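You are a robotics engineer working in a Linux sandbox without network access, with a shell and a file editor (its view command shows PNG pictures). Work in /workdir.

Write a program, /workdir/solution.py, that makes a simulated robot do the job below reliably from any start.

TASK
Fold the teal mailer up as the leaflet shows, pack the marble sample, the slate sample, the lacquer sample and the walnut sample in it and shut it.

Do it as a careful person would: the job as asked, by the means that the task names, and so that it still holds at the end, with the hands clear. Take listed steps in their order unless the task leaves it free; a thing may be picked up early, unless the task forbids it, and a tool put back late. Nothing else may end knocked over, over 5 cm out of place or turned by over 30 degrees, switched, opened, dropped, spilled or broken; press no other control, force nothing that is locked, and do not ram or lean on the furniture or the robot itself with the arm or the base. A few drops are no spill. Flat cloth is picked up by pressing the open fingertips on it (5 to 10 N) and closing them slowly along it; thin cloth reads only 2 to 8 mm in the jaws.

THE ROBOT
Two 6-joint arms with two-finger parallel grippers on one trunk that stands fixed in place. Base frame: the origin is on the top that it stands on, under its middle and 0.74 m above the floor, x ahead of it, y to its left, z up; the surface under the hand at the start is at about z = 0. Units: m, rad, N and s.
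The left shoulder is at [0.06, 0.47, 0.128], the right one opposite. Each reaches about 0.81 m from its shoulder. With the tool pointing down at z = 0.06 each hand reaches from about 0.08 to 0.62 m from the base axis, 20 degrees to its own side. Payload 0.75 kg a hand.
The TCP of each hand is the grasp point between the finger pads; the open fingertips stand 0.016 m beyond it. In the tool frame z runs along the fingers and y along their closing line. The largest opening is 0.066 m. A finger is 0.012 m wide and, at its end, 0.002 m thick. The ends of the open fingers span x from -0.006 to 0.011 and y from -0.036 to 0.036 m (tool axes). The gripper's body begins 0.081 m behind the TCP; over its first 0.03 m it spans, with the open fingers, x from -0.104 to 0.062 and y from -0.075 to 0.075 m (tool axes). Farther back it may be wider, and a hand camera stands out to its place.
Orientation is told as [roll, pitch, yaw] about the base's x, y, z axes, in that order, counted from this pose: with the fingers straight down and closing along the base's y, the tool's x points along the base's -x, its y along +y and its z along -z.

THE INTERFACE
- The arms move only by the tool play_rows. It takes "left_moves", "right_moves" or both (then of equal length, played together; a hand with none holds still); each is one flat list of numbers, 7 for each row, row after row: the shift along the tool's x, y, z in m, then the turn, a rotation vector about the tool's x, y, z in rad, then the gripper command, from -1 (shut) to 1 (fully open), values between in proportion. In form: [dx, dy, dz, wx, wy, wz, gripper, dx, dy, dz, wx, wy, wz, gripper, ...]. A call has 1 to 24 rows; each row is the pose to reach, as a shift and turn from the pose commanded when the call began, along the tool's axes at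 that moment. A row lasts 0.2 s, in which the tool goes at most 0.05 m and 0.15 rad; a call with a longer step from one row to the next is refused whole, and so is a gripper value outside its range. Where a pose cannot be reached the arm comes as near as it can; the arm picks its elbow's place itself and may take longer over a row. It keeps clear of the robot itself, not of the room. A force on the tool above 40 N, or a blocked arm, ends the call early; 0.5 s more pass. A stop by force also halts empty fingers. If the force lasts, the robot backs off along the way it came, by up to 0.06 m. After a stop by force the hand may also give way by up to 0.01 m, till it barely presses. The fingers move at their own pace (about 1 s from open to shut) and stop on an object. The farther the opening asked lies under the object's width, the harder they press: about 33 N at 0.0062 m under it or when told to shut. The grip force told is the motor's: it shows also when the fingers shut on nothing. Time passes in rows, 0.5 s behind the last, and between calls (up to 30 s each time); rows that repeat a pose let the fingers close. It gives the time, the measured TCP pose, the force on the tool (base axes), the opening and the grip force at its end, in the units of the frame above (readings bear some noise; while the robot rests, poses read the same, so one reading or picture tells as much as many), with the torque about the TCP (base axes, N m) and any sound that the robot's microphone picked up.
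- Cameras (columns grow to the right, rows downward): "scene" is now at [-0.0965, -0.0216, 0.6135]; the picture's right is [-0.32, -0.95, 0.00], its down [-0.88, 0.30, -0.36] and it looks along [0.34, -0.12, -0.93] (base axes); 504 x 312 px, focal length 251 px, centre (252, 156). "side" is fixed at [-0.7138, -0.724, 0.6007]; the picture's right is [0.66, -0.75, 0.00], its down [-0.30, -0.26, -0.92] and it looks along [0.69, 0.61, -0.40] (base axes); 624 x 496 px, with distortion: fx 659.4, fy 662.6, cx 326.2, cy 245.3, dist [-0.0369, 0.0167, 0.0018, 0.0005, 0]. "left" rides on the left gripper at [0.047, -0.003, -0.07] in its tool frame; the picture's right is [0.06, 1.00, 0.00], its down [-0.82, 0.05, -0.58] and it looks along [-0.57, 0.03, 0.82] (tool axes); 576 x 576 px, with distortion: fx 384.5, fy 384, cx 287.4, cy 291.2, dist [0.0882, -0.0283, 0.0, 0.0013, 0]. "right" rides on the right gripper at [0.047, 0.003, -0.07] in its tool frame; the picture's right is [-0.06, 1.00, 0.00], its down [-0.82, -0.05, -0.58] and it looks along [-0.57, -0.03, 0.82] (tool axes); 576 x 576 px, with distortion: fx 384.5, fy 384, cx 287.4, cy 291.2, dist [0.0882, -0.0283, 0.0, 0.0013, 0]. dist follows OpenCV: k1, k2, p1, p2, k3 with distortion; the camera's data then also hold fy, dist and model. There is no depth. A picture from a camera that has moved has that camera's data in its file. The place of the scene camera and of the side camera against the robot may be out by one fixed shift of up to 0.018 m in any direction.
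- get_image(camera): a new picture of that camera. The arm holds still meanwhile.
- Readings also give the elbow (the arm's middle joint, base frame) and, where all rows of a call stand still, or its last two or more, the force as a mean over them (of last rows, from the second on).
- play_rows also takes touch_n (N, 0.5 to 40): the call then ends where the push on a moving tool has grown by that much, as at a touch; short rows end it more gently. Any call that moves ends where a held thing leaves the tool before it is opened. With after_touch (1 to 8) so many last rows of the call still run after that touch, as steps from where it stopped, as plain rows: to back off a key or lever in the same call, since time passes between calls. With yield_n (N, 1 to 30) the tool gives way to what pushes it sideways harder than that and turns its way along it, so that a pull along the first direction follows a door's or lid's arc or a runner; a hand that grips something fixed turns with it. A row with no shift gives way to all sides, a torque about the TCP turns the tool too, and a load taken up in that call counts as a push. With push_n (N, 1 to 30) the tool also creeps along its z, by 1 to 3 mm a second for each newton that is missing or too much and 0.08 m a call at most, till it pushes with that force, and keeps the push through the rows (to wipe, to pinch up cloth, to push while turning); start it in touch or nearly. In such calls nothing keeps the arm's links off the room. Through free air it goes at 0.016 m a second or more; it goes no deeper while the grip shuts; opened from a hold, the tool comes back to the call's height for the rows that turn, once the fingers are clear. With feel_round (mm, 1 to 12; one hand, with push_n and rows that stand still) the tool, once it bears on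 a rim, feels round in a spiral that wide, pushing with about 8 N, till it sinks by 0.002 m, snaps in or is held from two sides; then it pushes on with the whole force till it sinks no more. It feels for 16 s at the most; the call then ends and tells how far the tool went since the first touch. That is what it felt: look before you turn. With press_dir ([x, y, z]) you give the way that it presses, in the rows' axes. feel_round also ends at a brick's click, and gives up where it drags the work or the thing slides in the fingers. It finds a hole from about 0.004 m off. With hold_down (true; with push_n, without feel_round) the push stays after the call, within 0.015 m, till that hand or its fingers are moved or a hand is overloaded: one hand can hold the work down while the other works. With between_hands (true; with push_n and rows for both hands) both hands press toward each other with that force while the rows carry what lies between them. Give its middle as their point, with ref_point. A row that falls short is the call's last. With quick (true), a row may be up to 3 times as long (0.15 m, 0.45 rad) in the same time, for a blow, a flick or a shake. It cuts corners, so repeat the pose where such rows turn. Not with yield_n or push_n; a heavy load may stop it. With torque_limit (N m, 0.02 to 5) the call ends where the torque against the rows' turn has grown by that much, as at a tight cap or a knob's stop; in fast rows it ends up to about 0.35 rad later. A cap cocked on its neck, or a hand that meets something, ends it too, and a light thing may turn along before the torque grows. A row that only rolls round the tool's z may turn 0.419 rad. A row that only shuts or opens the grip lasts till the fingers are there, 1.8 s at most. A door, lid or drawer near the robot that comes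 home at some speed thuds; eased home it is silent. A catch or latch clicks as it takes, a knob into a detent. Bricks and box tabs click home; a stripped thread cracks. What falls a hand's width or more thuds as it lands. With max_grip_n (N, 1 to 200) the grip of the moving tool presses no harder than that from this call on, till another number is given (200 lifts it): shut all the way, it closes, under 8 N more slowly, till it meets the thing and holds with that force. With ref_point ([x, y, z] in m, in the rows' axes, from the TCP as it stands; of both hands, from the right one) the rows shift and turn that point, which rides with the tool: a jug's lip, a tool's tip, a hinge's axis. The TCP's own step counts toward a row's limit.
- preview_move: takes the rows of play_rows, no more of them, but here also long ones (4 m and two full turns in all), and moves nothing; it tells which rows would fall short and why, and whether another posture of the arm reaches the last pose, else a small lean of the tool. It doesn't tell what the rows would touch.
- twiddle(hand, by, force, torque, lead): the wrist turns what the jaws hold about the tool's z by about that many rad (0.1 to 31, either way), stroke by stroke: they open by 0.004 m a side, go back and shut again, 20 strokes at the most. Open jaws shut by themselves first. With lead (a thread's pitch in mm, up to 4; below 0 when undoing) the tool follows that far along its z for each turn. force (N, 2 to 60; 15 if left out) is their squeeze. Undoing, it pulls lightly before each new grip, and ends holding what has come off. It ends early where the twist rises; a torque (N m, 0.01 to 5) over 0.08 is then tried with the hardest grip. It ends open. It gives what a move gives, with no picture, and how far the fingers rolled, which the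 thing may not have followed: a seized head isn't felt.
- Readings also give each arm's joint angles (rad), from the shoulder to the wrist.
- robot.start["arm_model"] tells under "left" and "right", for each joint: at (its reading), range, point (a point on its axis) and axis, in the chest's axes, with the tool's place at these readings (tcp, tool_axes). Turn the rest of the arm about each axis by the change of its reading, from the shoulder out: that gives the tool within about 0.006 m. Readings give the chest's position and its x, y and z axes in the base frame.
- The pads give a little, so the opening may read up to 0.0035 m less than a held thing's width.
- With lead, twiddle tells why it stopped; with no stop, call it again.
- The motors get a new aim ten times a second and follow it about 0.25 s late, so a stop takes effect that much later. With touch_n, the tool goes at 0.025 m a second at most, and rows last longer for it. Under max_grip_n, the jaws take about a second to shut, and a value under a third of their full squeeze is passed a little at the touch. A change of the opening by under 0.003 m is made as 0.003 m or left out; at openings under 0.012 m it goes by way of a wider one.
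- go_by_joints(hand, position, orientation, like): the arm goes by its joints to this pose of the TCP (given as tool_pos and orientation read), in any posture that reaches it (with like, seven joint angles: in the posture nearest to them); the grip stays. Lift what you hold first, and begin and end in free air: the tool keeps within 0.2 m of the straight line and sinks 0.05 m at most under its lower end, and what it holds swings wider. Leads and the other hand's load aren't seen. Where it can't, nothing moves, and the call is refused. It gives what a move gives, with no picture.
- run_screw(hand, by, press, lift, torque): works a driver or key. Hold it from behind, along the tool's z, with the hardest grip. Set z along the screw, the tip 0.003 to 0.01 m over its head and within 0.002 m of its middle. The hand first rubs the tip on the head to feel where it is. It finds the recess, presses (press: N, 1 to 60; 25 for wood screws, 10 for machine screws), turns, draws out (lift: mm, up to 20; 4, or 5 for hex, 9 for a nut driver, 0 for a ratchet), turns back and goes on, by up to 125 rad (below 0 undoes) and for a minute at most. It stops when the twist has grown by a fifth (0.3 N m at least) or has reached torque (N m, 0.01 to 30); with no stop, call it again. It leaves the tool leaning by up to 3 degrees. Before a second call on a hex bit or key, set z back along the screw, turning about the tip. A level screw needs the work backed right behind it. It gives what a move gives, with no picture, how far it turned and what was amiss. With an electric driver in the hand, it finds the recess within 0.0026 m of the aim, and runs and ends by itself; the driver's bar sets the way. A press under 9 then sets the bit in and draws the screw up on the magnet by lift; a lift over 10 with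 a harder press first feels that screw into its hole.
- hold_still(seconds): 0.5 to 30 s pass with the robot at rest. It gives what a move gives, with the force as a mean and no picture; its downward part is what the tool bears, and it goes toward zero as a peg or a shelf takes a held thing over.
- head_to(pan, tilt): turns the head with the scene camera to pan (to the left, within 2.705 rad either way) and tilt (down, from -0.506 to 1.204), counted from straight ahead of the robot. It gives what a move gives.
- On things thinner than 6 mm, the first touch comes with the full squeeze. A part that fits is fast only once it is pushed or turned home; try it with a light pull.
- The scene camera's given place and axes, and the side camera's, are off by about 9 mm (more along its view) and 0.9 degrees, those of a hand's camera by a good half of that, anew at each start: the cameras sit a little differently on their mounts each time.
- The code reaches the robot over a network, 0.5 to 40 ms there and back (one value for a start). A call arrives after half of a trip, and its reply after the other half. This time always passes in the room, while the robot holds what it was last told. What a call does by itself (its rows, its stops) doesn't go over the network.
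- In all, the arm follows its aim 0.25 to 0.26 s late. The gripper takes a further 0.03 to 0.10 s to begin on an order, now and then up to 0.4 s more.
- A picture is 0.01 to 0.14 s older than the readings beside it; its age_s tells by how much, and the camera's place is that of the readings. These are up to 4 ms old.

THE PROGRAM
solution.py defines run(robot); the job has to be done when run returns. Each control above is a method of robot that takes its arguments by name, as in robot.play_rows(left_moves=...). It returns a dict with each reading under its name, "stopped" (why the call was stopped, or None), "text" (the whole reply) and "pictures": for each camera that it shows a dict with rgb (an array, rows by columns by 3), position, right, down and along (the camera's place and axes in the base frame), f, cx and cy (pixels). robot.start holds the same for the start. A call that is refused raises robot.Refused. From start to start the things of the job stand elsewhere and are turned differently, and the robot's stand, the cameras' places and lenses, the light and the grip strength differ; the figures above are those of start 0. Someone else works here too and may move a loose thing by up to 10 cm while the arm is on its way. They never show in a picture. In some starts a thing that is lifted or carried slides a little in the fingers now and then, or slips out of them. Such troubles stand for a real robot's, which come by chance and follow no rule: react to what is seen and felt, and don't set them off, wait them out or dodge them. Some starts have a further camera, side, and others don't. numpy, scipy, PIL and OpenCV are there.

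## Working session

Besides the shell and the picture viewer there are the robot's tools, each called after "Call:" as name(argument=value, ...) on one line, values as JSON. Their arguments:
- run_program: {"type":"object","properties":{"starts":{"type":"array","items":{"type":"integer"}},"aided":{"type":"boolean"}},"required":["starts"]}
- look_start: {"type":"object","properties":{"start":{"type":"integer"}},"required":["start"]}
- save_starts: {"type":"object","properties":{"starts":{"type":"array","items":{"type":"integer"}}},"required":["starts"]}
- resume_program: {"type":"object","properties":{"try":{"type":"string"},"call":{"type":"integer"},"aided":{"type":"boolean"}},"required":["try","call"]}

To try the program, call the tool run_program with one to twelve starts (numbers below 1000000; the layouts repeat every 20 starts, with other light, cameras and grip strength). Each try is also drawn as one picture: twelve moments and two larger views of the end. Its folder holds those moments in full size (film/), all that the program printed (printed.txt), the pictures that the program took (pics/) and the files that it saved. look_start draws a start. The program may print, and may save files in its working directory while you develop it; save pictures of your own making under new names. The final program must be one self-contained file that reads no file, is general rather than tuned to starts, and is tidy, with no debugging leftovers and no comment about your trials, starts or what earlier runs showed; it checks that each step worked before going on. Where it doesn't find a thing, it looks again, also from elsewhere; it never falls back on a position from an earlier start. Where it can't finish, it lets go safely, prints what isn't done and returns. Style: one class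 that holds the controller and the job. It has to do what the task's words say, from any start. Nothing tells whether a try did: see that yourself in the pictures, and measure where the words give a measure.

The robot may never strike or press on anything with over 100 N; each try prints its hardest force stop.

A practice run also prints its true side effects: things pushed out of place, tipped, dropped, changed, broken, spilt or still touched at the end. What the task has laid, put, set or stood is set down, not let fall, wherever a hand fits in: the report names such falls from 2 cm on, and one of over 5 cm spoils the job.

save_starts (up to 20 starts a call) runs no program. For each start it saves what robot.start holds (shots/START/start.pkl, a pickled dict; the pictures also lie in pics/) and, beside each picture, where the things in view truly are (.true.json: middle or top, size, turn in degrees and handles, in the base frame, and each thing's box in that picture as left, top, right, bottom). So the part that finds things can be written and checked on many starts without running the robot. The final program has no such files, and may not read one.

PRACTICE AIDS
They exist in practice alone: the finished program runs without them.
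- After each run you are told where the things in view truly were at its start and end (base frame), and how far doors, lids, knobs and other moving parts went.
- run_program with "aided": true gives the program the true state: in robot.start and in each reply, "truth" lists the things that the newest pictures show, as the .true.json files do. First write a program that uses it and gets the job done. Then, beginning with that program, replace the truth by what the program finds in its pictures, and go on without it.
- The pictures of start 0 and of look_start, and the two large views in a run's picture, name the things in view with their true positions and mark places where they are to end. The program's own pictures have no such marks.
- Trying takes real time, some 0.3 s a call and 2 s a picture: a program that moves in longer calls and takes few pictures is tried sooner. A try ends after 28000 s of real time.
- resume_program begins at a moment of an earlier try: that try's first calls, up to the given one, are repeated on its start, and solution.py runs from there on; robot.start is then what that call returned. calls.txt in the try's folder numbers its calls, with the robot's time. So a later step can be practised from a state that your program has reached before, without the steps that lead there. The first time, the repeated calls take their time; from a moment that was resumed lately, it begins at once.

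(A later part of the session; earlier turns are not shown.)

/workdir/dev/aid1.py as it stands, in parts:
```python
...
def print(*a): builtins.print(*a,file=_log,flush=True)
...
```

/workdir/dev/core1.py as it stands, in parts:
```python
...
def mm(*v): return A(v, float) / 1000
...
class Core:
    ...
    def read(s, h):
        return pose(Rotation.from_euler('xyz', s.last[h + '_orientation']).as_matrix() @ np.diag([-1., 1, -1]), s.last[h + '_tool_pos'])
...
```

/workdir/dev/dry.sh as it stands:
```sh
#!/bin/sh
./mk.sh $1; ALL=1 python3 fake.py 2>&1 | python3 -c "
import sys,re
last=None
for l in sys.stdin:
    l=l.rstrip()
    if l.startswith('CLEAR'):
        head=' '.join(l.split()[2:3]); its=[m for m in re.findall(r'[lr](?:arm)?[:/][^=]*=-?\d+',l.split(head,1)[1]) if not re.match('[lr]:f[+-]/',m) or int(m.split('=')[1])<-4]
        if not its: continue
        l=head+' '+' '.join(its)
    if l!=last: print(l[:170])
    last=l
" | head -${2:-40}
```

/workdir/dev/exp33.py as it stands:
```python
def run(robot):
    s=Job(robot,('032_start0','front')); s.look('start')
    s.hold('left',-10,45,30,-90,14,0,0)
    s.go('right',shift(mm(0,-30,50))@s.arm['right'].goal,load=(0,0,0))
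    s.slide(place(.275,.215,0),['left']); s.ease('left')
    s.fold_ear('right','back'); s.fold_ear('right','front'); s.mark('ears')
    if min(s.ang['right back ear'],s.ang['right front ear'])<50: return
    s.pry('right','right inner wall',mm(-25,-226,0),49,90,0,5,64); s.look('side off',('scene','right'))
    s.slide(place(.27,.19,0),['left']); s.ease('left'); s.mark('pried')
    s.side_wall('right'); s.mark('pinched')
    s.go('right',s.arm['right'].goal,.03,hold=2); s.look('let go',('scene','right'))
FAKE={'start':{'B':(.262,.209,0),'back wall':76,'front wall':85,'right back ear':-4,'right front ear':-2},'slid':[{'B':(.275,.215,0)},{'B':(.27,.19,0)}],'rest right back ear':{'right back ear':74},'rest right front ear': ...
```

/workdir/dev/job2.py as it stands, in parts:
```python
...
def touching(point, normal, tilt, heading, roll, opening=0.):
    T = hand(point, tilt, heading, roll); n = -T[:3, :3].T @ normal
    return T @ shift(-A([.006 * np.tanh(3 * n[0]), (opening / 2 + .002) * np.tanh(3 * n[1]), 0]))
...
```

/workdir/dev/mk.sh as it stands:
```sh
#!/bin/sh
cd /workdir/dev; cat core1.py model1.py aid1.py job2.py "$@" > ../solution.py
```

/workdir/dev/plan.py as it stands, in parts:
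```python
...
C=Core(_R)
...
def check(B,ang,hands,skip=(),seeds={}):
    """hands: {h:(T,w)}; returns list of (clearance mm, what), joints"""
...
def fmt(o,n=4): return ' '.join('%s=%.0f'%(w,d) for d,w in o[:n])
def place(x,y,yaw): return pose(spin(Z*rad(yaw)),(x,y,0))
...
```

```bash
cd /workdir/dev; cat fake.py plan.py; ./dry.sh exp33.py
```

```text
import pickle,numpy as np,sys,os
sys.path.insert(0,'/workdir/dev')
from scipy.spatial.transform import Rotation
import plan
os.makedirs('/tmp/fk',exist_ok=True); src=open('/workdir/solution.py').read(); os.chdir('/tmp/fk')
M={}; exec(compile(src,'solution.py','exec'),M)
J=M['Job']; cur={}
def tr(s,tag='',cams=()):
    cur['s']=s
    if not hasattr(s,'B'): s.B=plan.place(.125,.146,-2.4); s.ang={n:0. for n in plan.PANELS if n!='base'}
    e=M.get('FAKE',{}).get(tag,{}); e=e.pop(0) if isinstance(e,list) else e; s.ang.update({k:v for k,v in e.items() if k!='B'})
    if 'B' in e: s.B=plan.place(*e['B'])
J.tr=tr; J.show=lambda *a,**k:None
class Fake:
    class Refused(Exception): pass
    def __init__(s):
        s.start=pickle.load(open('/workdir/shots/0/start.pkl','rb'))
        s.c=M['Core'](s); s.st=dict(s.start); s.st['text']='time_s: 0'; s.T={h:s.c.read(h) for h in M['HANDS']}; s.q={h:s.c.joints(h) for h in M['HANDS']}; s.w={h:.066 for h in s.T}; s.ready=False
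    def head_to(s,**k): return dict(s.st)
    def hold_still(s,seconds): s.st['time_s']+=seconds; return dict(s.st)
    def play_rows(s,**k):
        f=sys._getframe(1); j=f.f_locals['s']; names=[]
        while f and f.f_code.co_name!='run': names.append('%s:%d'%(f.f_code.co_name,f.f_lineno) if f.f_back.f_code.co_name=='run' else f.f_code.co_name); f=f.f_back
        if not s.ready and 'prev' in cur: s.T=cur['prev']; s.q={h:s.c.ik(h,s.T[h],cur['q'][h])[0] for h in s.T}
        s.ready=True
        T0=dict(s.T); R={h:np.reshape(k[h+'_moves'],(-1,7)) for h in s.T if h+'_moves' in k}; worst={}
        for i in range(len(next(iter(R.values())))):
            for h in R:
                r=R[h][i]; s.T[h]=T0[h]@M['pose'](M['spin'](r[3:6]),r[:3]); s.q[h],e=s.c.ik(h,s.T[h],s.q[h]); s.w[h]=(r[6]+1)*.033
                if e>.003: worst['fakeik']=-e*1000
            if i%2==0 and ('travel' in names or 'swing' in names or os.environ.get('ALL')):
                H={h:(s.c.fk(h,s.q[h]+j.arm[h].offset-j.arm[h].lead*1)[0] if hasattr(j.arm[h],'lead') else s.T[h],s.w[h]) for h in s.T}
                for d,w in plan.check(j.B,j.ang,H,seeds=s.q)[0]:
                    if w[0] in ''.join(h[0] for h in R) or 'hand' in w: worst[w]=min(worst.get(w,99),d)
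        bad=sorted((d,w) for w,d in worst.items() if d<6)
        if bad: M['print']('CLEAR',f.f_lineno,'<'.join(names[1:]),plan.fmt(bad,4))
        for h in R:
            q=s.q[h]-j.arm[h].lead*(1 if j.arm[h].load.any() else .9); T=s.c.fk(h,q)[0]
            s.st[h+'_tool_pos']=list(T[:3,3]); s.st[h+'_orientation']=Rotation.from_matrix(T[:3,:3]@np.diag([-1.,1,-1])).as_euler('xyz')
            s.st[h+'_joint angles']=np.insert(q,2,0); s.st[h+"_wrist_force"]=[0,0,0]; s.st[h+"_grip_width"]=max(s.w[h],.0018)
        s.st['time_s']+=.5+.2*len(R[h])
        return dict(s.st)
init=J.__init__
def init2(s,robot,resume=None):
    init(s,robot,resume); s.robot=robot
    if resume:
        cur['prev']={h:s.arm[h].aim for h in s.arm}; cur['q']={h:s.arm[h].q for h in s.arm}; robot.st.update(s.last)
J.__init__=init2
F=Fake(); M['run'](F); print(open('log.txt').read(),'time',F.st['time_s'])
import pickle,numpy as np,cv2
from scipy.spatial import ConvexHull
exec(open('/workdir/dev/core1.py').read()+open('/workdir/dev/model1.py').read())
np.set_printoptions(precision=2,suppress=True,linewidth=200)
class _R: start=pickle.load(open('/workdir/shots/0/start.pkl','rb'))
C=Core(_R)
def box(x,y,z): return A([[a,b,c] for a in x for b in y for c in z])
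def hand_parts(w):
    P={}
    for k,n in((1,'f+'),(-1,'f-')):
        P[n]=np.r_[box((-.001,.011),(k*w/2,k*(w/2+.002)),(.016,)),box((-.026,.030),(k*(w/2+.002),k*(w/2+.024)),(-.046,)),box((-.02,.02),(k*(w/2+.003),k*(w/2+.022)),(-.069,))]
    P['rail']=box((-.02,.02),(-.075,.075),(-.092,-.069))
    P['cube']=box((.02,.06),(-.011,.011),(-.085,-.06))
    P['body']=box((-.035,.035),(-.035,.035),(-.225,-.089))
    P['d405']=np.r_[box((-.125,-.06),(-.03,.03),(-.145,-.1)),box((-.104,),(-.03,.03),(-.083,)),box((-.03,),(-.02,.02),(-.13,-.11))]
    return P
_H={}
def hulls(w):
    w=round(w,3)
    if w not in _H:
        _H[w]={}
        for n,p in hand_parts(w).items():
            h=ConvexHull(p); e=np.unique(h.equations.round(5),axis=0)
            E={tuple(sorted((s[i],s[j]))) for s in h.simplices for i,j in((0,1),(1,2),(0,2))}
            pts=np.concatenate([np.linspace(p[a],p[b],2+int(np.linalg.norm(p[a]-p[b])/.02)) for a,b in E])
            _H[w][n]=(e,pts,p,h.simplices)
    return _H[w]
def cloud(outline):
    o=(outline*1000).astype(np.float32); g=np.mgrid[o[:,0].min():o[:,0].max():7,o[:,1].min():o[:,1].max():7].reshape(2,-1).T
    g=A([p for p in g if cv2.pointPolygonTest(o,(float(p[0]),float(p[1])),False)>0]).reshape(-1,2)
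    e=np.concatenate([np.linspace(a,b,2+int(np.linalg.norm(a-b)/4)) for a,b in zip(o,np.roll(o,1,0))])
    g=np.r_[g,e]/1000; return np.c_[g,np.full(len(g),.0015)]
CLOUD={n:cloud(p.outline) for n,p in PANELS.items()}
def segd(P,a,b):
    t=np.clip((P-a)@(b-a)/((b-a)@(b-a)),0,1); return np.linalg.norm(P-a-t[:,None]*(b-a),axis=1)
def env(P,keep=0):
    d={'mast':segd(P,A([0,0,0.]),A([-.10,0,.6])).min()-.03-keep,'foot':np.maximum(np.hypot(P[:,0],P[:,1])-.05,P[:,2]-.06).min(),
       'leaf':np.maximum(np.maximum((.39+.35*P[:,2]-P[:,0])*.94,P[:,2]-.27),np.maximum(P[:,1]-.46,-.2-P[:,1])).min()}
    for y in(.47,-.47):
        r=np.hypot(P[:,0]-.06,P[:,1]-y); d['base%d'%np.sign(y)]=np.minimum(np.maximum(r-.11,P[:,2]-.03),np.maximum(r-.075,P[:,2]-.16)).min()
    return d
def check(B,ang,hands,skip=(),seeds={}):
    """hands: {h:(T,w)}; returns list of (clearance mm, what), joints"""
    F=unfold(B,ang); out=[]; W={}; Q={}
    cl={n:at(F[n],c) for n,c in CLOUD.items()}
    for h,(T,w) in hands.items():
        H=hulls(w); Ti=inv(T); loc={n:at(Ti,c) for n,c in cl.items()}
        seed=seeds.get(h)
        if seed is None:
            sh=C.arm[h].point[0]; best=None
            az=np.arctan2(*(at(T,-.2*Z)-sh)[1::-1])*C.arm[h].axis[0][2]
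            for r in(-2,0,2):
                q,e=C.ik(h,T,A([az,.2,1.9,0,1.,r])); k=e*1e3+abs(q[3])+(q[4]<0)*.5
                if best is None or k<best[0]: best=k,q
            seed=best[1]
        q,e=C.ik(h,T,seed); Q[h]=q
        if e>.001: out.append((-e*1000,h[0]+':ik'))
        lim=np.minimum(q-C.arm[h].range[:,0],C.arm[h].range[:,1]-q); out.append((lim.min()*100,h[0]+':lim%d'%lim.argmin()))
        out.append(((2.7-q[2])*100,h[0]+':fold')); out.append(((.606-np.linalg.norm(at(T,-.2*Z)-C.arm[h].point[1]))*1000,h[0]+':reach'))
        W[h]=np.concatenate([at(T,v[1]) for v in H.values()])
        for pn,(e,pts,_,_) in H.items():
            P=at(T,pts)
            if pn[0]=='f': P=P[pts[:,2]<.002]
            out.append((P[:,2].min()*1000,f'{h[0]}:{pn}/table'))
            for n,L in loc.items():
                if pn[0]=='f':
                    if (h,n) in skip or n=='base': continue
                    L=L[np.linalg.norm(L-TIP,axis=1)>.008]
                out.append((((L@e[:,:3].T+e[:,3]).max(1).min()-.0015)*1000,f'{h[0]}:{pn}/{n}'))
        out+=[(v*1000,f'{h[0]}/{n}') for n,v in env(W[h],.035).items()]
        a=C.arm[h]; T2=np.eye(4)
        for i in range(2): T2=T2@turn(a.axis[i],q[i]-a.zero[i],a.point[i])
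        el=at(T2,a.point[2]); wr=at(T,-.2*Z); W[h+'arm']=(el,wr); arm=np.linspace(el,wr,12)
        out+=[(v*1000-35,f'{h[0]}arm/{n}') for n,v in env(arm,.025).items() if n!='base%d'%SIDE[h]]
        out+=[(segd(c,el,wr).min()*1000-35,f'{h[0]}arm/{n}') for n,c in cl.items() if n in('lid','tuck flap') or 'wing' in n]
        out.append((segd(W[h],a.point[1],el).min()*1000-35,h[0]+'/upper'))
    if len(hands)==2:
        for h,o in(HANDS,HANDS[::-1]):
            L=at(inv(hands[h][0]),W[o])
            out+=[((L@e[:,:3].T+e[:,3]).max(1).min()*1000-15,f'{h[0]}:{pn}/hand') for pn,(e,*_) in hulls(hands[h][1]).items()]
            out.append((segd(W[o],*W[h+'arm']).min()*1000-50,h[0]+'arm/hand'))
    return sorted(out),Q
def boxenv(B,ang):
    F=unfold(B,ang); o=[]
    for n,c in CLOUD.items():
        P=at(F[n],c)
        o+=[(v*1000,f'{n}/{k}') for k,v in env(P).items() if k=='leaf' or P[:,2].max()>.008]
    return sorted(o)
def fmt(o,n=4): return ' '.join('%s=%.0f'%(w,d) for d,w in o[:n])
def place(x,y,yaw): return pose(spin(Z*rad(yaw)),(x,y,0))
def draw(B,ang,hands,views=((200,35),(270,10),(180,89))):
    F=unfold(B,ang); polys=[]
    for n,p in PANELS.items(): polys.append((at(F[n],np.c_[p.outline,0*p.outline[:,0]+.0015]),(150,150,20)))
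    for h,(T,w) in hands.items():
        for pn,(e,pts,p,S) in hulls(w).items(): polys+=[(at(T,p[s]),(70,70,200) if h=='left' else (70,160,70)) for s in S]
    ims=[]
    for az,el in views:
        d=-A([np.cos(rad(el))*np.cos(rad(az)),np.cos(rad(el))*np.sin(rad(az)),np.sin(rad(el))]); r=unit(np.cross(d,Z)); dn=np.cross(d,r); c=B[:3,3]+Z*.08
        im=np.full((330,400,3),255,np.uint8)
        for P,col in sorted(polys,key=lambda x:-(x[0].mean(0)@d)+(x[0][:,2].max()<.004)*-1):
            n=np.cross(P[1]-P[0],P[2]-P[0]); k=.6+.4*abs(n@unit([.3,.5,.8]))/(np.linalg.norm(n)+1e-12)
            px=(np.c_[(P-c)@r,(P-c)@dn]*620+[200,165]).astype(np.int32); cv2.fillPoly(im,[px],[int(v*k) for v in col])
            if len(P)>3: cv2.polylines(im,[px],True,(0,0,0))
        ims.append(im)
    return np.hstack(ims)
def grab(p,tilt,heading,roll=0,spot=TIP):
    """roll 0: closing line in the tilt plane with +y up; 90: camera cube below"""
    z=lean(tilt,heading); up=lean(tilt+90,heading); T=tool(A(p)/1000,z,up,spot); return turn(z,rad(roll),A(p)/1000)@T
def on(name,ang,u,v,z=0): return at(unfold(np.eye(4),ang)[name],A([u,v,1.5+z])/1000)*1000
def run(tag,B,steps,skip=(),n=3):
    print(tag); seeds={}
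    for label,ang,hands in steps:
        o,Q=check(B,ang,{h:(B@T,w) for h,(T,w) in hands.items()},skip=skip,seeds=seeds); seeds=Q
        print('  ',label,*[h[0]+str(q.round(1)) for h,q in Q.items()],fmt(o,n),'|',fmt(boxenv(B,ang),1))
def score(B,steps,skip,cap=30):
    seeds={}; tot=0; worst=(999,'')
    for label,ang,hands in steps:
        o,Q=check(B,ang,{h:(B@T,w) for h,(T,w) in hands.items()},skip=skip,seeds=seeds)
        o=[x for x in o if not(x[1][2:4] in('f+','f-') and x[1].endswith('table'))]
        for h,q in Q.items():
            o.append(((abs(q[4])-.2)*150,h[0]+':sing'))
            if h in seeds: o.append(((1.6-abs(q-seeds[h]).max())*50,h[0]+':jump'))
        seeds=Q; o.sort(); worst=min(worst,(o[0][0],o[0][1]+'@'+str(label))); tot+=sum(np.exp(-np.clip(d,-60,99)/8) for d,w in o[:6])
    return np.log(tot),worst
def search(f,x0s,sig,lo,hi,n=150,rs=0):
    g=np.random.default_rng(rs); res=[]
    c=sorted([(f(A(x,float)),i,A(x,float)) for i,x in enumerate(x0s)])[:2]
    for best,_,x in c:
        k=1.
        for i in range(n):
            y=np.clip(x+g.normal(size=len(x))*sig*k*(g.random(len(x))<.6),lo,hi); r=f(y)
            if r[0]<best[0]: best,x,k=r,y,min(1.5,k*1.3)
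            else: k=max(.2,k*.95)
        res.append((round(best[0],2),x.round(0).tolist(),round(best[1][0]),best[1][1]))
    return res
go<bear<hold:270 l:lim5=3
   ik miss 0.054
go<bear<hold:270 l:rail/left front ear=3 l:lim5=6
   ik miss 0.071
go<bear<hold:270 l:rail/left front ear=3 l:lim5=6
   ik miss 0.071
go<bear<hold:270 l:rail/left front ear=3 l:lim5=6
   ik miss 0.071
ease<hold:270 l:rail/left front ear=3 l:lim5=5
   ik miss 0.071
go:146 r:f-/right outer wall=-5 r/leaf=-5
slide:285 l:lim5=5
   ik miss 0.077
slide:287 l:rail/left front ear=3 l:lim5=5
   ik miss 0.077
ease:272 l:rail/left front ear=3 l:lim5=5
   ik miss 0.077
go<fold_ear:371 r:f+/right back ear=-5
crease<fold_ear:372 r:f-/right back ear=-6 r:f+/right back ear=-5
crease<fold_ear:372 r:rail/front wall=3
MARK ears call 176 t 234.09999999999994
slide:285 l:rail/left front ear=-0 l:lim5=5
   ik miss 0.072
slide:287 l:lim5=5
   ik miss 0.058
ease:272 l:lim5=5
   ik miss 0.058
MARK pried call 189 t 254.3999999999999
side_wall:392 r:f-/right front ear=-6
side_wall:392 r:f-/right front ear=-7
go<side_wall:393 r:f-/right front ear=-8
MARK pinched call 200 t 270.6999999999998
 time 271.79999999999984
```

```bash
cd /workdir; ls runs/032_start0 runs/032_start0/film runs/032_start0/pics | head -80; cat runs/032_start0/log.txt | cut -c1-200 | tail -30; ls start0 start0/pics
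```

```text
runs/032_start0:
calls.txt
film
film.png
log.txt
pics
printed.txt
rec.pkl
solution.py
state_front.pkl
state_gripped.pkl
state_held.pkl
state_raised.pkl

runs/032_start0/film:
00_38s.png
01_54s.png
02_63s.png
03_74s.png
04_86s.png
05_99s.png
06_114s.png
07_120s.png
08_132s.png
09_146s.png
10_164s.png
11_175s.png

runs/032_start0/pics:
043_scene.json
043_scene.png
058_scene.json
058_scene.png
059_right.json
059_right.png
061_scene.json
061_scene.png
062_right.json
062_right.png
071_scene.json
071_scene.png
072_right.json
072_right.png
076_scene.json
076_scene.png
091_scene.json
091_scene.png
095_scene.json
095_scene.png
096_right.json
096_right.png
102_scene.json
102_scene.png
103_right.json
103_right.png
105_scene.json
105_scene.png
107_scene.json
107_scene.png
108_right.json
108_right.png
111_scene.json
111_scene.png
112_right.json
112_right.png
115_scene.json
115_scene.png
117_scene.json
117_scene.png
128_scene.json
128_scene.png
142_scene.json
142_scene.png
143_left.json
143_left.png
145_scene.json
145_scene.png
146_left.json
146_left.png
162_scene.json
eased l tip [-109.2  -49.1    2.7] err [-2.6  0.8 -0.1] [-0.3  0.4  0.2] F [-1.4, -1.4, 19.8] w 0.0 q [ 1.95  0.36  2.08 -0.72  1.2  -2.28]
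TR held t 93.6 [0.18, 0.199, 0.003] 2.8 tilt 1 {'rbe': -10.1, 'fwa': 1.2, 'bwa': 49.9, 'l': -0.8}
MARK held call 77 t 94.6
swung 141 r tip [  31.1 -113.7   31.5] err [-1.4 -1.9 -1.7] [-0.5  0.6 -0.4] F [-1.2, -6.4, 18.1] w 0.0018 q [ 1.4   0.49  1.75 -1.25  0.28  0.24]
TR 141 t 99.4 [0.18, 0.198, 0.002] 2.3 tilt 0 {'rbe': -21.1, 'rlwi': 1.6, 'l': 0.7, 'bwa': 140.1}
 r tip [  31.3 -111.4   30.4] err [-2.2 -0.8 -3. ] [-0.4  0.2  0.4] F [-1.6, -9.6, 15.3] w 0.0021 q [ 1.4   0.49  1.75 -1.25  0.28  0.24]
 l tip [-109.3  -49.2    2.7] err [-2.6  0.7 -0.1] [-0.4  0.6  0. ] F [-2.4, 0.1, 21.1] w 0.0 q [ 1.95  0.36  2.08 -0.72  1.2  -2.28]
TR dwelt t 110.1 [0.179, 0.199, 0.002] 2.7 tilt 0 {'rbe': -21.1, 'rlwi': 1.1, 'l': 0.7, 'bwa': 142.7}
swung 85 r tip [  70.3 -113.    42.3] err [-0.6 -0.9 -0.9] [-0.2 -0.2  0.3] F [-5.0, -6.3, 2.7] w 0.0018 q [ 0.99  0.65  1.43  1.08  0.83 -1.55]
TR back t 113.6 [0.18, 0.198, 0.002] 2.4 tilt 0 {'rbe': -20.1, 'rlwi': 1.1, 'bwa': 84.0, 'l': 0.7}
TR open t 115.1 [0.18, 0.198, 0.002] 2.4 tilt 0 {'rbe': -4.8, 'rlwi': 1.1, 'bwa': 81.6, 'l': 0.7}
TR released t 117.2 [0.18, 0.198, 0.002] 2.4 tilt 0 {'rlwi': 1.1, 'rbe': -4.8, 'bwa': 81.6, 'l': 0.7}
MARK raised call 96 t 118.2
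TR slid t 120.4 [0.259, 0.21, 0.002] 1.9 tilt 0 {'rbe': -4.1, 'rlwi': 1.1, 'bwa': 75.7}
slid l tip [-105.7  -45.     3.1] err [-1.8  2.3  0.2] [0.2 0.2 0.2] F [-3.6, 0.0, 12.5] w 0.0 q [ 1.73  0.28  2.23 -0.87  1.05 -2.33]
TR slid t 121.5 [0.254, 0.21, 0.002] 1.4 tilt 0 {'rbe': -4.1, 'rlwi': 1.1, 'bwa': 75.5}
slid l tip [-106.6  -43.9    3. ] err [4.8 2.2 0.1] [0.1 0.1 0.9] F [3.6, 0.1, 9.4] w 0.0 q [ 1.77  0.28  2.23 -0.84  1.07 -2.31]
bear 22 z -2.8 r tip [  22.  -111.6    0.8] err [ 0.2 -0.7 -0.4] [-0.6 -1.   1. ] F [1.5, 4.0, 22.5] w 0.0 q [1.05 0.68 1.45 0.88 0.53 0.32]
eased r tip [  21.9 -111.7    1. ] err [ 0.1 -0.8 -0.2] [-0.8 -0.9  1. ] F [-0.5, 2.6, 16.8] w 0.0 q [1.05 0.68 1.45 0.88 0.53 0.32]
TR held t 131.7 [0.254, 0.21, 0.002] 1.5 tilt 0 {'rbe': -4.1, 'rlwi': 1.1, 'bwa': 75.5}
bear 5 z -0.2 l tip [-120.1  -73.6   27.3] err [-3.8  0.4  0.1] [-0.3  0.4  0. ] F [-2.6, 2.4, 13.9] w 0.0645 q [ 1.85  0.32  2.17 -0.99  1.19 -2.29]
slid l tip [-106.3  -71.5   28.5] err [-2.3  2.5  1.2] [-0.  -0.2  0.2] F [-11.2, -1.3, 6.8] w 0.066 q [ 1.82  0.32  2.19 -1.02  1.17 -2.29]
pried l tip [-86.6 -70.4  68.5] err [-4.8  3.4 -6.6] [0.9 0.4 0.1] F [-10.2, 1.7, -2.1] w 0.066 q [ 1.75  0.17  2.18 -1.01  1.2  -2.45]
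TR pried t 146.3 [0.261, 0.209, 0.002] 0.1 tilt 0 {'rbe': -4.1, 'fwa': 39.8, 'rlwi': 1.1, 'bwa': 75.5}
TR front off t 147.1 [0.261, 0.209, 0.002] 0.1 tilt 0 {'rbe': -4.1, 'fwa': 14.4, 'rlwi': 1.1, 'bwa': 75.5}
swept l tip [-23.2 -71.9  37.1] err [-0.   1.3  1.5] [ 0.3 -0.9 -0.4] F [-7.4, 5.1, 8.5] w 0.0 q [ 1.38  0.14  2.17 -0.78  0.82 -2.9 ]
dwelt l tip [-22.5 -73.1  35. ] err [ 0.8 -0.  -0.4] [ 0.2 -0.   0.2] F [-1.3, 1.0, 4.2] w 0.0 q [ 1.38  0.14  2.17 -0.78  0.82 -2.9 ]
TR at 140 t 170.1 [0.262, 0.209, 0.002] -0.2 tilt 0 {'rbe': -4.1, 'rfe': -12.6, 'fwa': 141.8, 'bwa': 75.6, 'rlwi': 1.0, 'lfe': -12.6}
TR rest front wall t 172.7 [0.262, 0.209, 0.002] -0.2 tilt 0 {'rbe': -4.0, 'rfe': -2.4, 'fwa': 84.7, 'rlwi': 1.0, 'bwa': 75.6, 'lfe': -2.4}
MARK front call 146 t 174.7
start0:
pics

start0/pics:
000_left.json
000_left.png
000_right.json
000_right.png
000_scene.json
000_scene.png
000_side.json
000_side.png
```

View /workdir/runs/032_start0/film.png

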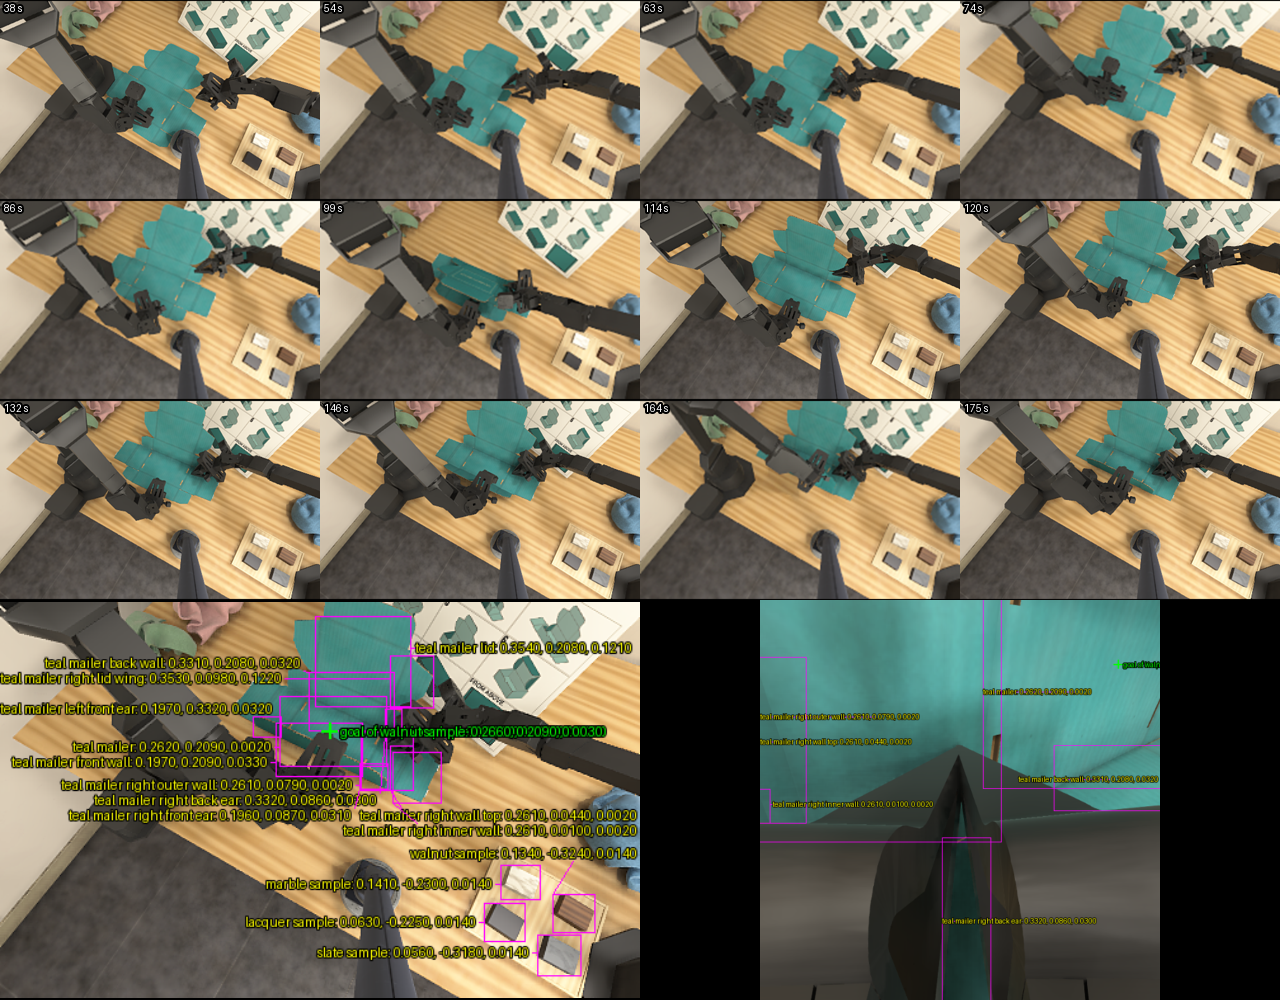

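```bash
cd /workdir/dev; cat > p10.py <<'E'
from plan import *
exec(open('job2.py').read().split('class Job')[0])
print(C.arm['left'].range)
ang={'back wall':76,'front wall':85}
B=place(.27,.2,0)
res=[]
for tilt in (10,20,30,40):
  for hd in (-90,-75,-60,-45):
    for roll in (0,180,-90,90,45,-45,135,-135):
        T=touching(mm(-10,45,3),Z,tilt,hd,roll,0)
        o,Q=check(B,ang,{'left':(B@T,0)})
        o=[x for x in o if not(x[1][2:4] in('f+','f-') and x[1].endswith('table'))]
        res.append((o[0][0],tilt,hd,roll,Q['left'].round(2),fmt(o,3)))
for r in sorted(res,key=lambda r:-r[0])[:25]: print(*r[1:])
E
python3 p10.py
```

```text
[[-3.05  3.05]
 [-1.82  1.22]
 [ 0.03  3.11]
 [-3.05  3.05]
 [-1.83  2.2 ]
 [-3.05  3.05]]
10 -90 0 [ 0.77 -0.    2.36  0.2   0.67 -2.52] l:f-/left front ear=22 l:f-/front wall=22 l:f+/front wall=23
10 -45 45 [ 0.86 -0.02  2.39 -0.02  0.6  -2.26] l:f+/front wall=18 l:f-/front wall=18 l:f-/left front ear=18
20 -90 0 [ 0.67 -0.04  2.45  0.52  0.57 -2.9 ] l:lim5=16 l:body/left front ear=22 l:f-/front wall=22
30 -90 0 [ 0.55 -0.04  2.53  0.94  0.56  2.9 ] l:body/left front ear=15 l:lim5=16 l:fold=17
10 -75 90 [ 0.78 -0.01  2.38  0.15  0.63  2.49] l:rail/lid=14 l:rail/front wall=15 l:f+/front wall=18
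20 -90 45 [ 0.65 -0.03  2.45  0.53  0.57  2.58] l:f+/front wall=13 l:rail/left back ear=14 l:rail/left lid wing=17
10 -60 45 [ 0.82 -0.02  2.39  0.07  0.61 -2.63] l:f+/front wall=13 l:f-/front wall=18 l:rail/front wall=20
10 -75 -90 [ 0.8   0.01  2.34  0.14  0.64 -0.62] l:rail/lid=12 l:rail/front wall=16 l:rail/left lid wing=19
20 -45 45 [ 0.87 -0.09  2.52 -0.08  0.37 -2.2 ] l:f+/front wall=12 l:f-/front wall=13 l:f-/left front ear=13
10 -45 -45 [ 0.87 -0.01  2.36 -0.03  0.61 -0.68] l:rail/front wall=12 l:rail/left lid wing=21 l:rail/lid=21
10 -60 90 [ 0.81 -0.02  2.39  0.07  0.61  2.85] l:f+/front wall=12 l:rail/front wall=15 l:rail/lid=16
10 -90 -90 [ 0.77  0.02  2.33  0.2   0.68 -0.94] l:rail/lid=12 l:rail/left lid wing=15 l:rail/front wall=17
10 -90 90 [0.75 0.01 2.35 0.21 0.67 2.16] l:rail/left lid wing=12 l:rail/lid=12 l:rail/front wall=15
10 -45 135 [ 0.84 -0.03  2.39 -0.02  0.6   2.43] l:rail/front wall=11 l:rail/left front ear=18 l:rail/left lid wing=21
10 -75 -45 [ 0.81 -0.    2.36  0.14  0.64 -1.39] l:f-/front wall=11 l:rail/left front ear=12 l:rail/front wall=13
10 -60 -45 [ 0.84 -0.01  2.37  0.06  0.62 -1.04] l:rail/front wall=11 l:rail/left front ear=13 l:f-/front wall=16
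10 -60 135 [ 0.81 -0.02  2.39  0.07  0.61  2.06] l:rail/front wall=11 l:rail/left front ear=12 l:rail/lid=15
20 -75 -90 [ 0.73 -0.05  2.46  0.42  0.48 -0.93] l:rail/front wall=11 l:rail/lid=14 l:f-/front wall=17
10 -75 135 [ 0.77 -0.01  2.37  0.15  0.63  1.7 ] l:rail/left front ear=11 l:rail/front wall=13 l:rail/lid=13
20 -90 -90 [ 0.68 -0.02  2.42  0.51  0.58 -1.3 ] l:rail/front wall=11 l:rail/left lid wing=11 l:rail/lid=11
30 -90 45 [ 0.54 -0.03  2.53  0.94  0.56  2.1 ] l:d405/left front ear=11 l:rail/left back ear=12 l:f+/front wall=14
10 -90 -45 [ 0.78  0.01  2.34  0.2   0.68 -1.72] l:f-/front wall=11 l:rail/left front ear=13 l:rail/front wall=15
10 -75 0 [ 0.8  -0.01  2.38  0.14  0.63 -2.19] l:rail/left front ear=10 l:f-/front wall=14 l:rail/front wall=15
20 -60 45 [ 0.79 -0.09  2.52  0.23  0.39 -2.82] l:f+/front wall=10 l:f-/front wall=15 l:rail/front wall=16
10 -60 -90 [ 0.82 -0.    2.35  0.07  0.62 -0.28] l:cube/left front ear=10 l:cube/front wall=11 l:f-/front wall=13
```

```bash
cd /workdir/dev; sed -i "s/s.hold('left',-10,45,30,-90,14,0,0)/s.hold('left',-12,45,14,-90,14,-90,0)/" exp33.py; ./dry.sh exp33.py
```

```text
go:146 r:f-/right outer wall=-5 r/leaf=-5
slide:285 l:rail/lid=-3 l:rail/left lid wing=-2
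go<fold_ear:371 r:f+/right back ear=-5
crease<fold_ear:372 l:d405/hand=-27 r:d405/hand=-24 r:f-/right back ear=-6 r:f+/right back ear=-5
crease<fold_ear:372 r:d405/hand=-35 l:d405/hand=-35 r:body/hand=-0
crease<fold_ear:372 l:d405/hand=-40 r:d405/hand=-39 r:body/hand=1 r:rail/front wall=3
crease<fold_ear:372 r:d405/hand=-37 l:d405/hand=-32
crease<fold_ear:372 r:d405/hand=-39 l:d405/hand=-30
crease<fold_ear:372 l:d405/hand=-40 r:d405/hand=-37 r:body/hand=5
MARK ears call 177 t 236.59999999999997
MARK pried call 190 t 256.8999999999999
side_wall:392 l:d405/hand=-26 r:rail/hand=-23 r:f+/hand=-13
side_wall:392 l:d405/hand=-25 r:rail/hand=-22 r:body/hand=-14 r:f+/hand=-9
side_wall:392 r:rail/hand=-19 l:d405/hand=-17 r:body/hand=-15 r:f-/right front ear=-7
go<side_wall:393 r:rail/hand=-17 l:d405/hand=-14 r:body/hand=-11 r:f-/right front ear=-8
MARK pinched call 201 t 273.1999999999999
go:146 r:rail/hand=-17 l:d405/hand=-14 r:body/hand=-11 r:d405/hand=-3
 time 274.2999999999999
```

```bash
cd /workdir/dev; sed -i "s/14,-90,14,-90,0)/16,-90,14,90,0)/" exp33.py; ./dry.sh exp33.py
```

```text
go:146 r:f-/right outer wall=-5 r/leaf=-5
slide:285 l:rail/left lid wing=-4 l:rail/lid=-3
go<fold_ear:371 r:f+/right back ear=-5
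crease<fold_ear:372 r:f-/right back ear=-6 r:f+/right back ear=-5
crease<fold_ear:372 r:rail/front wall=3
MARK ears call 178 t 243.89999999999998
MARK pried call 191 t 264.19999999999993
side_wall:392 r:f-/right front ear=-6
side_wall:392 r:f-/right front ear=-7
go<side_wall:393 r:f-/right front ear=-8
MARK pinched call 202 t 280.4999999999999
 time 281.5999999999999
```

Call:
resume_program(try="032_start0", call=146, aided=true)

```text
start 0: the program ran to its end; ended at 305 s after 115 calls; force stops 0; side effects: mailer is still touched; mailer right inner is still touched; picture: runs/033_start0/film.png
truly, at the start (base frame, m): teal mailer middle [0.125, 0.146, 0.002], turned -92.0 degrees; marble sample middle [0.141, -0.23, 0.014], turned 179.0 degrees; teal mailer inside top [0.129, 0.146, 0.003], turned -92.0 degrees; slate sample middle [0.056, -0.318, 0.014], turned 179.0 degrees; lacquer sample middle [0.063, -0.225, 0.014], turned 173.0 degrees; walnut sample middle [0.134, -0.324, 0.014], turned 173.0 degrees; fingertip towel middle [0.454, 0.679, 0.019], its own corners [[0.475, 0.755, 0.003], [0.546, 0.674, 0.003], [0.334, 0.617, 0.003], [0.465, 0.736, 0.029]], 33% lying open; teal mailer left lid wing middle [0.315, 0.249, 0.002], turned to 0.0 degrees (shut 90.0, open 0.0); blue pyjama top middle [0.324, -0.4, 0.029], its own corners (two of the hem, then the upper outer ends) [[0.372, -0.42, 0.002], [0.306, -0.414, 0.001], [0.238, -0.42, 0.001], [0.389, -0.362, 0.001]], the middle of its top edge [0.269, -0.385, 0.022], 20% lying open; fingertip towel middle [0.28, 0.71, 0.023], its own corners [[0.336, 0.695, 0.003], [0.292, 0.608, 0.003], [0.227, 0.621, 0.003], [0.358, 0.745, 0.003]], 27% lying open; teal mailer left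 back ear middle [0.222, 0.265, 0.002], turned to 0.0 degrees (shut 90.0, open 0.0); teal mailer left inner wall middle [0.133, 0.345, 0.002], turned to 0.0 degrees (shut 90.0, open 0.0); teal mailer left wall top middle [0.132, 0.311, 0.002], turned to 0.0 degrees (shut 90.0, open 0.0); sample board middle [0.098, -0.274, 0.005], turned 176.0 degrees; teal mailer left outer wall middle [0.13, 0.276, 0.002], turned to 0.0 degrees (shut 90.0, open 0.0); teal mailer tuck flap middle [0.397, 0.135, 0.002], turned to -0.0 degrees (shut 90.0, open 0.0)
truly, at the end (base frame, m): teal mailer middle [0.274, 0.194, 0.002], turned -85.0 degrees; marble sample middle [0.141, -0.23, 0.014], turned 179.0 degrees; teal mailer inside top [0.278, 0.194, 0.003], turned -85.0 degrees; slate sample middle [0.056, -0.318, 0.014], turned 179.0 degrees; lacquer sample middle [0.063, -0.225, 0.014], turned 173.0 degrees; walnut sample middle [0.134, -0.324, 0.014], turned 173.0 degrees; teal mailer right inner wall middle [0.279, 0.13, 0.066], turned to 54.0 degrees (shut 90.0, open 0.0); teal mailer right wall top middle [0.282, 0.097, 0.067], turned to 43.3 degrees (shut 90.0, open 0.0); teal mailer right front ear middle [0.236, 0.099, 0.039], turned to 97.1 degrees (shut 90.0, open 0.0); teal mailer right outer wall middle [0.282, 0.095, 0.033], turned to 89.3 degrees (shut 90.0, open 0.0); teal mailer front wall middle [0.202, 0.188, 0.031], turned to 70.6 degrees (shut 90.0, open 0.0); teal mailer left outer wall middle [0.263, 0.323, 0.002], turned to 0.1 degrees (shut 90.0, open 0.0); teal mailer right back ear middle [0.327, 0.106, 0.039], turned to 95.9 degrees (shut 90.0, open 0.0); teal mailer left front ear middle [0.191, 0.31, 0.03], turned to -2.3 degrees (shut 90.0, open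 0.0); teal mailer back wall middle [0.346, 0.2, 0.031], turned to 70.6 degrees (shut 90.0, open 0.0); teal mailer left back ear middle [0.335, 0.322, 0.03], turned to -0.9 degrees (shut 90.0, open 0.0)
truly, parts that move: teal mailer left lid wing turns from 90 (shut) to 0 (open) degrees: 0 at the start, 0 to 0.2 on the way, 0.2 at the end; teal mailer left back ear turns from 90 (shut) to 0 (open) degrees: 0 at the start, -1 to 0.3 on the way, -0.9 at the end; teal mailer left inner wall turns from 90 (shut) to 0 (open) degrees: 0 at the start, 0 to 0 on the way, -0 at the end; teal mailer left wall top turns from 90 (shut) to 0 (open) degrees: 0 at the start, 0 to 0 on the way, 0 at the end; teal mailer left outer wall turns from 90 (shut) to 0 (open) degrees: 0 at the start, 0 to 0.8 on the way, 0.1 at the end; teal mailer tuck flap turns from 90 (shut) to 0 (open) degrees: -0 at the start, -0 to -0 on the way, -0 at the end; teal mailer front wall turns from 90 (shut) to 0 (open) degrees: 0.4 at the start, -0 to 143.4 on the way, 70.6 at the end; teal mailer right back ear turns from 90 (shut) to 0 (open) degrees: 0.8 at the start, -21.3 to 122.7 on the way, 95.9 at the end
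```

```bash
cd /workdir; cut -c1-210 runs/033_start0/log.txt
```

```text
TR start t 174.7 [0.262, 0.209, 0.002] -0.3 tilt 0 {'rbe': -4.0, 'rfe': -2.4, 'fwa': 84.7, 'rlwi': 1.0, 'bwa': 75.6, 'lfe': -2.4}
bear 14 z 0.5 l tip [-13.   44.3   4.5] err [-0.9  3.2  0. ] [0.2 0.2 0. ] F [-3.1, 1.0, 19.3] w 0.0 q [ 0.68 -0.06  2.45  0.41  0.6   1.92]
eased l tip [-13.   44.3   4.5] err [-0.9  3.2  0. ] [0.2 0.2 0. ] F [-3.2, 0.2, 18.8] w 0.0 q [ 0.68 -0.06  2.45  0.41  0.6   1.92]
TR slid t 198.4 [0.276, 0.212, 0.002] -0.8 tilt 0 {'rbe': -3.9, 'fwa': 84.4, 'rfe': -2.4, 'lfe': -2.4, 'bwa': 75.1, 'lbe': -1.0}
slid l tip [-12.2  46.8   5.1] err [-0.9 -0.8  0.5] [-0.1 -0.4 -0.6] F [-4.0, -0.2, 8.7] w 0.0 q [ 0.61 -0.04  2.43  0.42  0.62  1.84]
eased l tip [-12.2  46.8   5. ] err [-0.9 -0.9  0.4] [-0.1 -0.4 -0.6] F [1.5, -3.3, 12.3] w 0.0 q [ 0.61 -0.04  2.43  0.42  0.62  1.84]
swept r tip [ 31.1 -73.7  31.8] err [ 0.6  0.8 -5.7] [-0.6 -0.4  0.1] F [-3.4, -9.8, 0.8] w 0.0 q [ 1.32  0.81  1.04 -0.57  0.8   0.62]
dwelt r tip [ 31.5 -76.3  39.2] err [ 1.1 -1.9  1.8] [-0.1  0.2 -0.5] F [-0.3, -2.1, -3.0] w 0.0 q [ 1.32  0.81  1.04 -0.57  0.8   0.62]
TR at 125 t 229.7 [0.278, 0.216, 0.002] 1.5 tilt 0 {'rbe': 118.1, 'fwa': 84.3, 'lfe': -2.3, 'bwa': 74.7, 'rfe': -2.3, 'rlwi': 1.0, 'lbe': -0.9}
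TR rest right back ear t 232.2 [0.278, 0.216, 0.002] 1.5 tilt 0 {'rbe': 69.1, 'fwa': 84.3, 'lfe': -2.3, 'rfe': -2.3, 'bwa': 73.6, 'rlwi': 1.0}
swept r tip [-31.1 -71.8  29.8] err [-6.9  3.4 -3.9] [-0.   0.6  0.3] F [-3.6, -10.4, 1.1] w 0.0 q [ 1.25  0.83  0.91  0.05  0.97 -0.32]
dwelt r tip [-23.3 -73.7  39.3] err [0.7 1.4 5.5] [ 0.8 -0.2 -0.3] F [2.2, 4.6, -0.9] w 0.0 q [ 1.25  0.83  0.91  0.05  0.97 -0.32]
TR at 125 t 259.2 [0.278, 0.216, 0.002] 1.5 tilt 0 {'rfe': 122.7, 'rbe': 69.1, 'fwa': 75.6, 'lfe': -2.3, 'bwa': 73.6, 'lbe': -0.9}
TR rest right front ear t 261.8 [0.278, 0.216, 0.002] 1.5 tilt 0 {'rfe': 73.4, 'fwa': 74.8, 'rbe': 69.1, 'lfe': -2.3, 'bwa': 73.6, 'lbe': -0.9}
MARK ears call 209 t 262.8
bear 5 z -0.3 r tip [ -25.3 -217.2   25.2] err [-0.2 -1.4  0.1] [-0.4 -0.2  0.1] F [0.7, -6.1, 11.0] w 0.0648 q [ 0.97  0.37  2.02  1.58  0.44 -0.41]
slid r tip [ -22.7 -208.9   25.4] err [ 2.5 -5.1  0.2] [-0.2  0.  -0.2] F [-6.8, -23.6, 15.3] w 0.0657 q [ 0.99  0.39  1.98  1.56  0.43 -0.37]
pried r tip [ -20.2 -169.8   84.7] err [ 4.7 -0.3  4.6] [ 0.4 -0.2 -0.5] F [-1.9, -9.2, 8.3] w 0.0651 q [1.03 0.35 1.81 1.15 0.44 0.12]
TR pried t 280.0 [0.279, 0.218, 0.002] 2.2 tilt 0 {'riwa': 59.1, 'fwa': 74.8, 'lfe': -2.3, 'rwat': 7.5, 'bwa': 73.6, 'rfe': 73.4, 'lbe': -0.9}
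TR side off t 280.7 [0.279, 0.218, 0.002] 2.2 tilt 0 {'riwa': 25.9, 'fwa': 74.8, 'lfe': -2.3, 'bwa': 73.6, 'lbe': -0.9, 'rfe': 73.4}
TR slid t 282.3 [0.272, 0.189, 0.002] 3.5 tilt 0 {'fwa': 74.8, 'riwa': 25.4, 'lfe': -2.3, 'rfe': 73.0, 'bwa': 72.9, 'lbe': -0.9, 'rbe': 68.7}
slid l tip [-15.1  44.3   4.9] err [0.3 2.1 0.3] [-0.1 -0.4  0.1] F [-2.8, 6.4, 13.2] w 0.0 q [ 0.73 -0.01  2.4   0.4   0.6   1.98]
eased l tip [-15.2  44.2   4.8] err [0.4 1.9 0.2] [ 0.3 -0.5 -0.5] F [1.7, -1.6, 15.3] w 0.0 q [ 0.73 -0.01  2.4   0.4   0.6   1.98]
MARK pried call 228 t 284.7
TR under t 288.1 [0.273, 0.192, 0.002] 4.2 tilt 0 {'riwa': 24.1, 'fwa': 74.8, 'rwat': -0.7, 'lfe': -2.3, 'bwa': 72.9, 'lbe': -0.9, 'rfe': 73.0}
[10. 32. 44. 42.  0.  0.] r tip [ -14.6 -205.6   41.2] err [ 5.7 -5.  -2.4] [-0.6  0.4 -1.1] F [2.7, 0.3, -2.4] w 0.0 q [0.95 0.33 1.92 1.05 0.5  0.08]
TR  t 289.9 [0.274, 0.194, 0.002] 4.8 tilt 0 {'riwa': 42.6, 'rwat': 6.0, 'fwa': 74.8, 'lfe': -2.3, 'bwa': 72.9, 'lbe': -0.9, 'rfe': 73.0}
[30. 36. 42. 52.  0. 15.] r tip [ -18.4 -180.9   70.6] err [ 1.6 -0.3  0.7] [ 0.1  0.1 -0.6] F [1.4, 1.0, 0.6] w 0.015 q [ 0.94  0.33  1.92  1.39  0.53 -0.24]
TR  t 291.6 [0.274, 0.194, 0.002] 4.7 tilt 0 {'riwa': 50.2, 'rwat': 9.7, 'fwa': 74.8, 'lfe': -2.3, 'rowa': 19.6, 'bwa': 72.9, 'rfe': 73.0, 'lbe': -0.9, 'rbe': 68.7}
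[65. 48. 40. 56.  8. 45.] r tip [ -19.4 -124.    83.8] err [ 0.7 -0.5 -0.2] [-0.2  0.3  0. ] F [-1.0, -5.4, 2.7] w 0.0453 q [ 1.07  0.38  1.83  1.63  0.32 -0.35]
TR  t 293.4 [0.274, 0.194, 0.002] 4.7 tilt 0 {'riwa': 59.4, 'rwat': 12.6, 'rowa': 51.3, 'rfe': 75.2, 'fwa': 74.6, 'rbe': 72.6, 'lfe': -2.3, 'bwa': 70.9, 'lbe': -0.9}
[90. 70. 40. 40. 16. 60.] r tip [-19.8 -68.3  94.2] err [-0.9 11.3 27.7] [ 3.6 -0.9  0.1] F [-0.3, -4.9, 15.5] w 0.0582 q [1.23 0.52 1.51 0.02 0.35 1.27]
TR  t 295.1 [0.274, 0.194, 0.002] 4.7 tilt 0 {'riwa': 50.3, 'rwat': 13.0, 'rfe': 97.0, 'fwa': 74.4, 'rowa': 92.1, 'lfe': -2.3, 'rbe': 95.6, 'bwa': 70.5, 'lbe': -0.9}
[ 90. 110.  38.  16.  24.  46.] r tip [-20.  -64.6  77.1] err [-1.3 12.9 26.3] [ 4.  -1.1  0.9] F [-1.0, -4.2, 17.6] w 0.0453 q [ 1.34  0.73  1.08 -0.36  0.96  1.5 ]
TR  t 296.9 [0.274, 0.194, 0.002] 4.7 tilt 0 {'riwa': 53.4, 'rwat': 42.5, 'rfe': 96.8, 'rowa': 91.4, 'fwa': 74.5, 'rbe': 98.4, 'lfe': -2.3, 'bwa': 70.4, 'lbe': -0.9}
[ 90. 150.  38.   5.  25.  28.] r tip [-19.7 -67.2  70.4] err [-1.6 16.8 37.3] [ 4.8 -1.8  1.1] F [-0.1, 1.9, 23.4] w 0.027 q [ 1.36  0.87  0.85 -0.4   1.22  1.43]
TR  t 299.2 [0.274, 0.194, 0.002] 4.7 tilt 0 {'riwa': 48.5, 'rwat': 43.3, 'rfe': 110.3, 'rowa': 95.9, 'fwa': 73.7, 'rbe': 108.7, 'lfe': -2.3, 'bwa': 71.9, 'lbe': -0.9}
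[ 90. 180.  38.   2.  25.  10.] r tip [-19.4 -74.2  68.5] err [-1.6 19.2 42. ] [ 5.4 -2.1  1.6] F [-0.1, -2.9, 23.3] w 0.0099 q [ 1.36  0.88  0.86 -0.41  1.25  1.41]
TR  t 301.0 [0.274, 0.194, 0.002] 4.7 tilt 0 {'rwat': 44.2, 'riwa': 46.2, 'rfe': 113.1, 'rowa': 96.6, 'fwa': 72.6, 'rbe': 111.5, 'lfe': -2.3, 'bwa': 72.4, 'lbe': -0.9}
pinched r tip [-18.8 -77.3  67.5] err [-0.8 16.4 41.1] [ 4.6 -2.4  1.4] F [-1.5, -2.3, 26.4] w 0.0 q [ 1.36  0.88  0.86 -0.41  1.25  1.41]
TR pinched t 302.8 [0.274, 0.194, 0.002] 4.7 tilt 0 {'rwat': 43.6, 'riwa': 47.5, 'rfe': 114.0, 'rowa': 97.1, 'fwa': 72.7, 'rbe': 112.7, 'lfe': -2.3, 'bwa': 72.6, 'lbe': -0.9}
MARK pinched call 258 t 303.8
TR let go t 305.4 [0.274, 0.194, 0.002] 4.7 tilt 0 {'riwa': 54.0, 'rwat': 43.3, 'rfe': 97.1, 'rowa': 89.3, 'fwa': 70.6, 'rbe': 95.9, 'lfe': -2.3, 'bwa': 70.6, 'lbe': -0.9}
```

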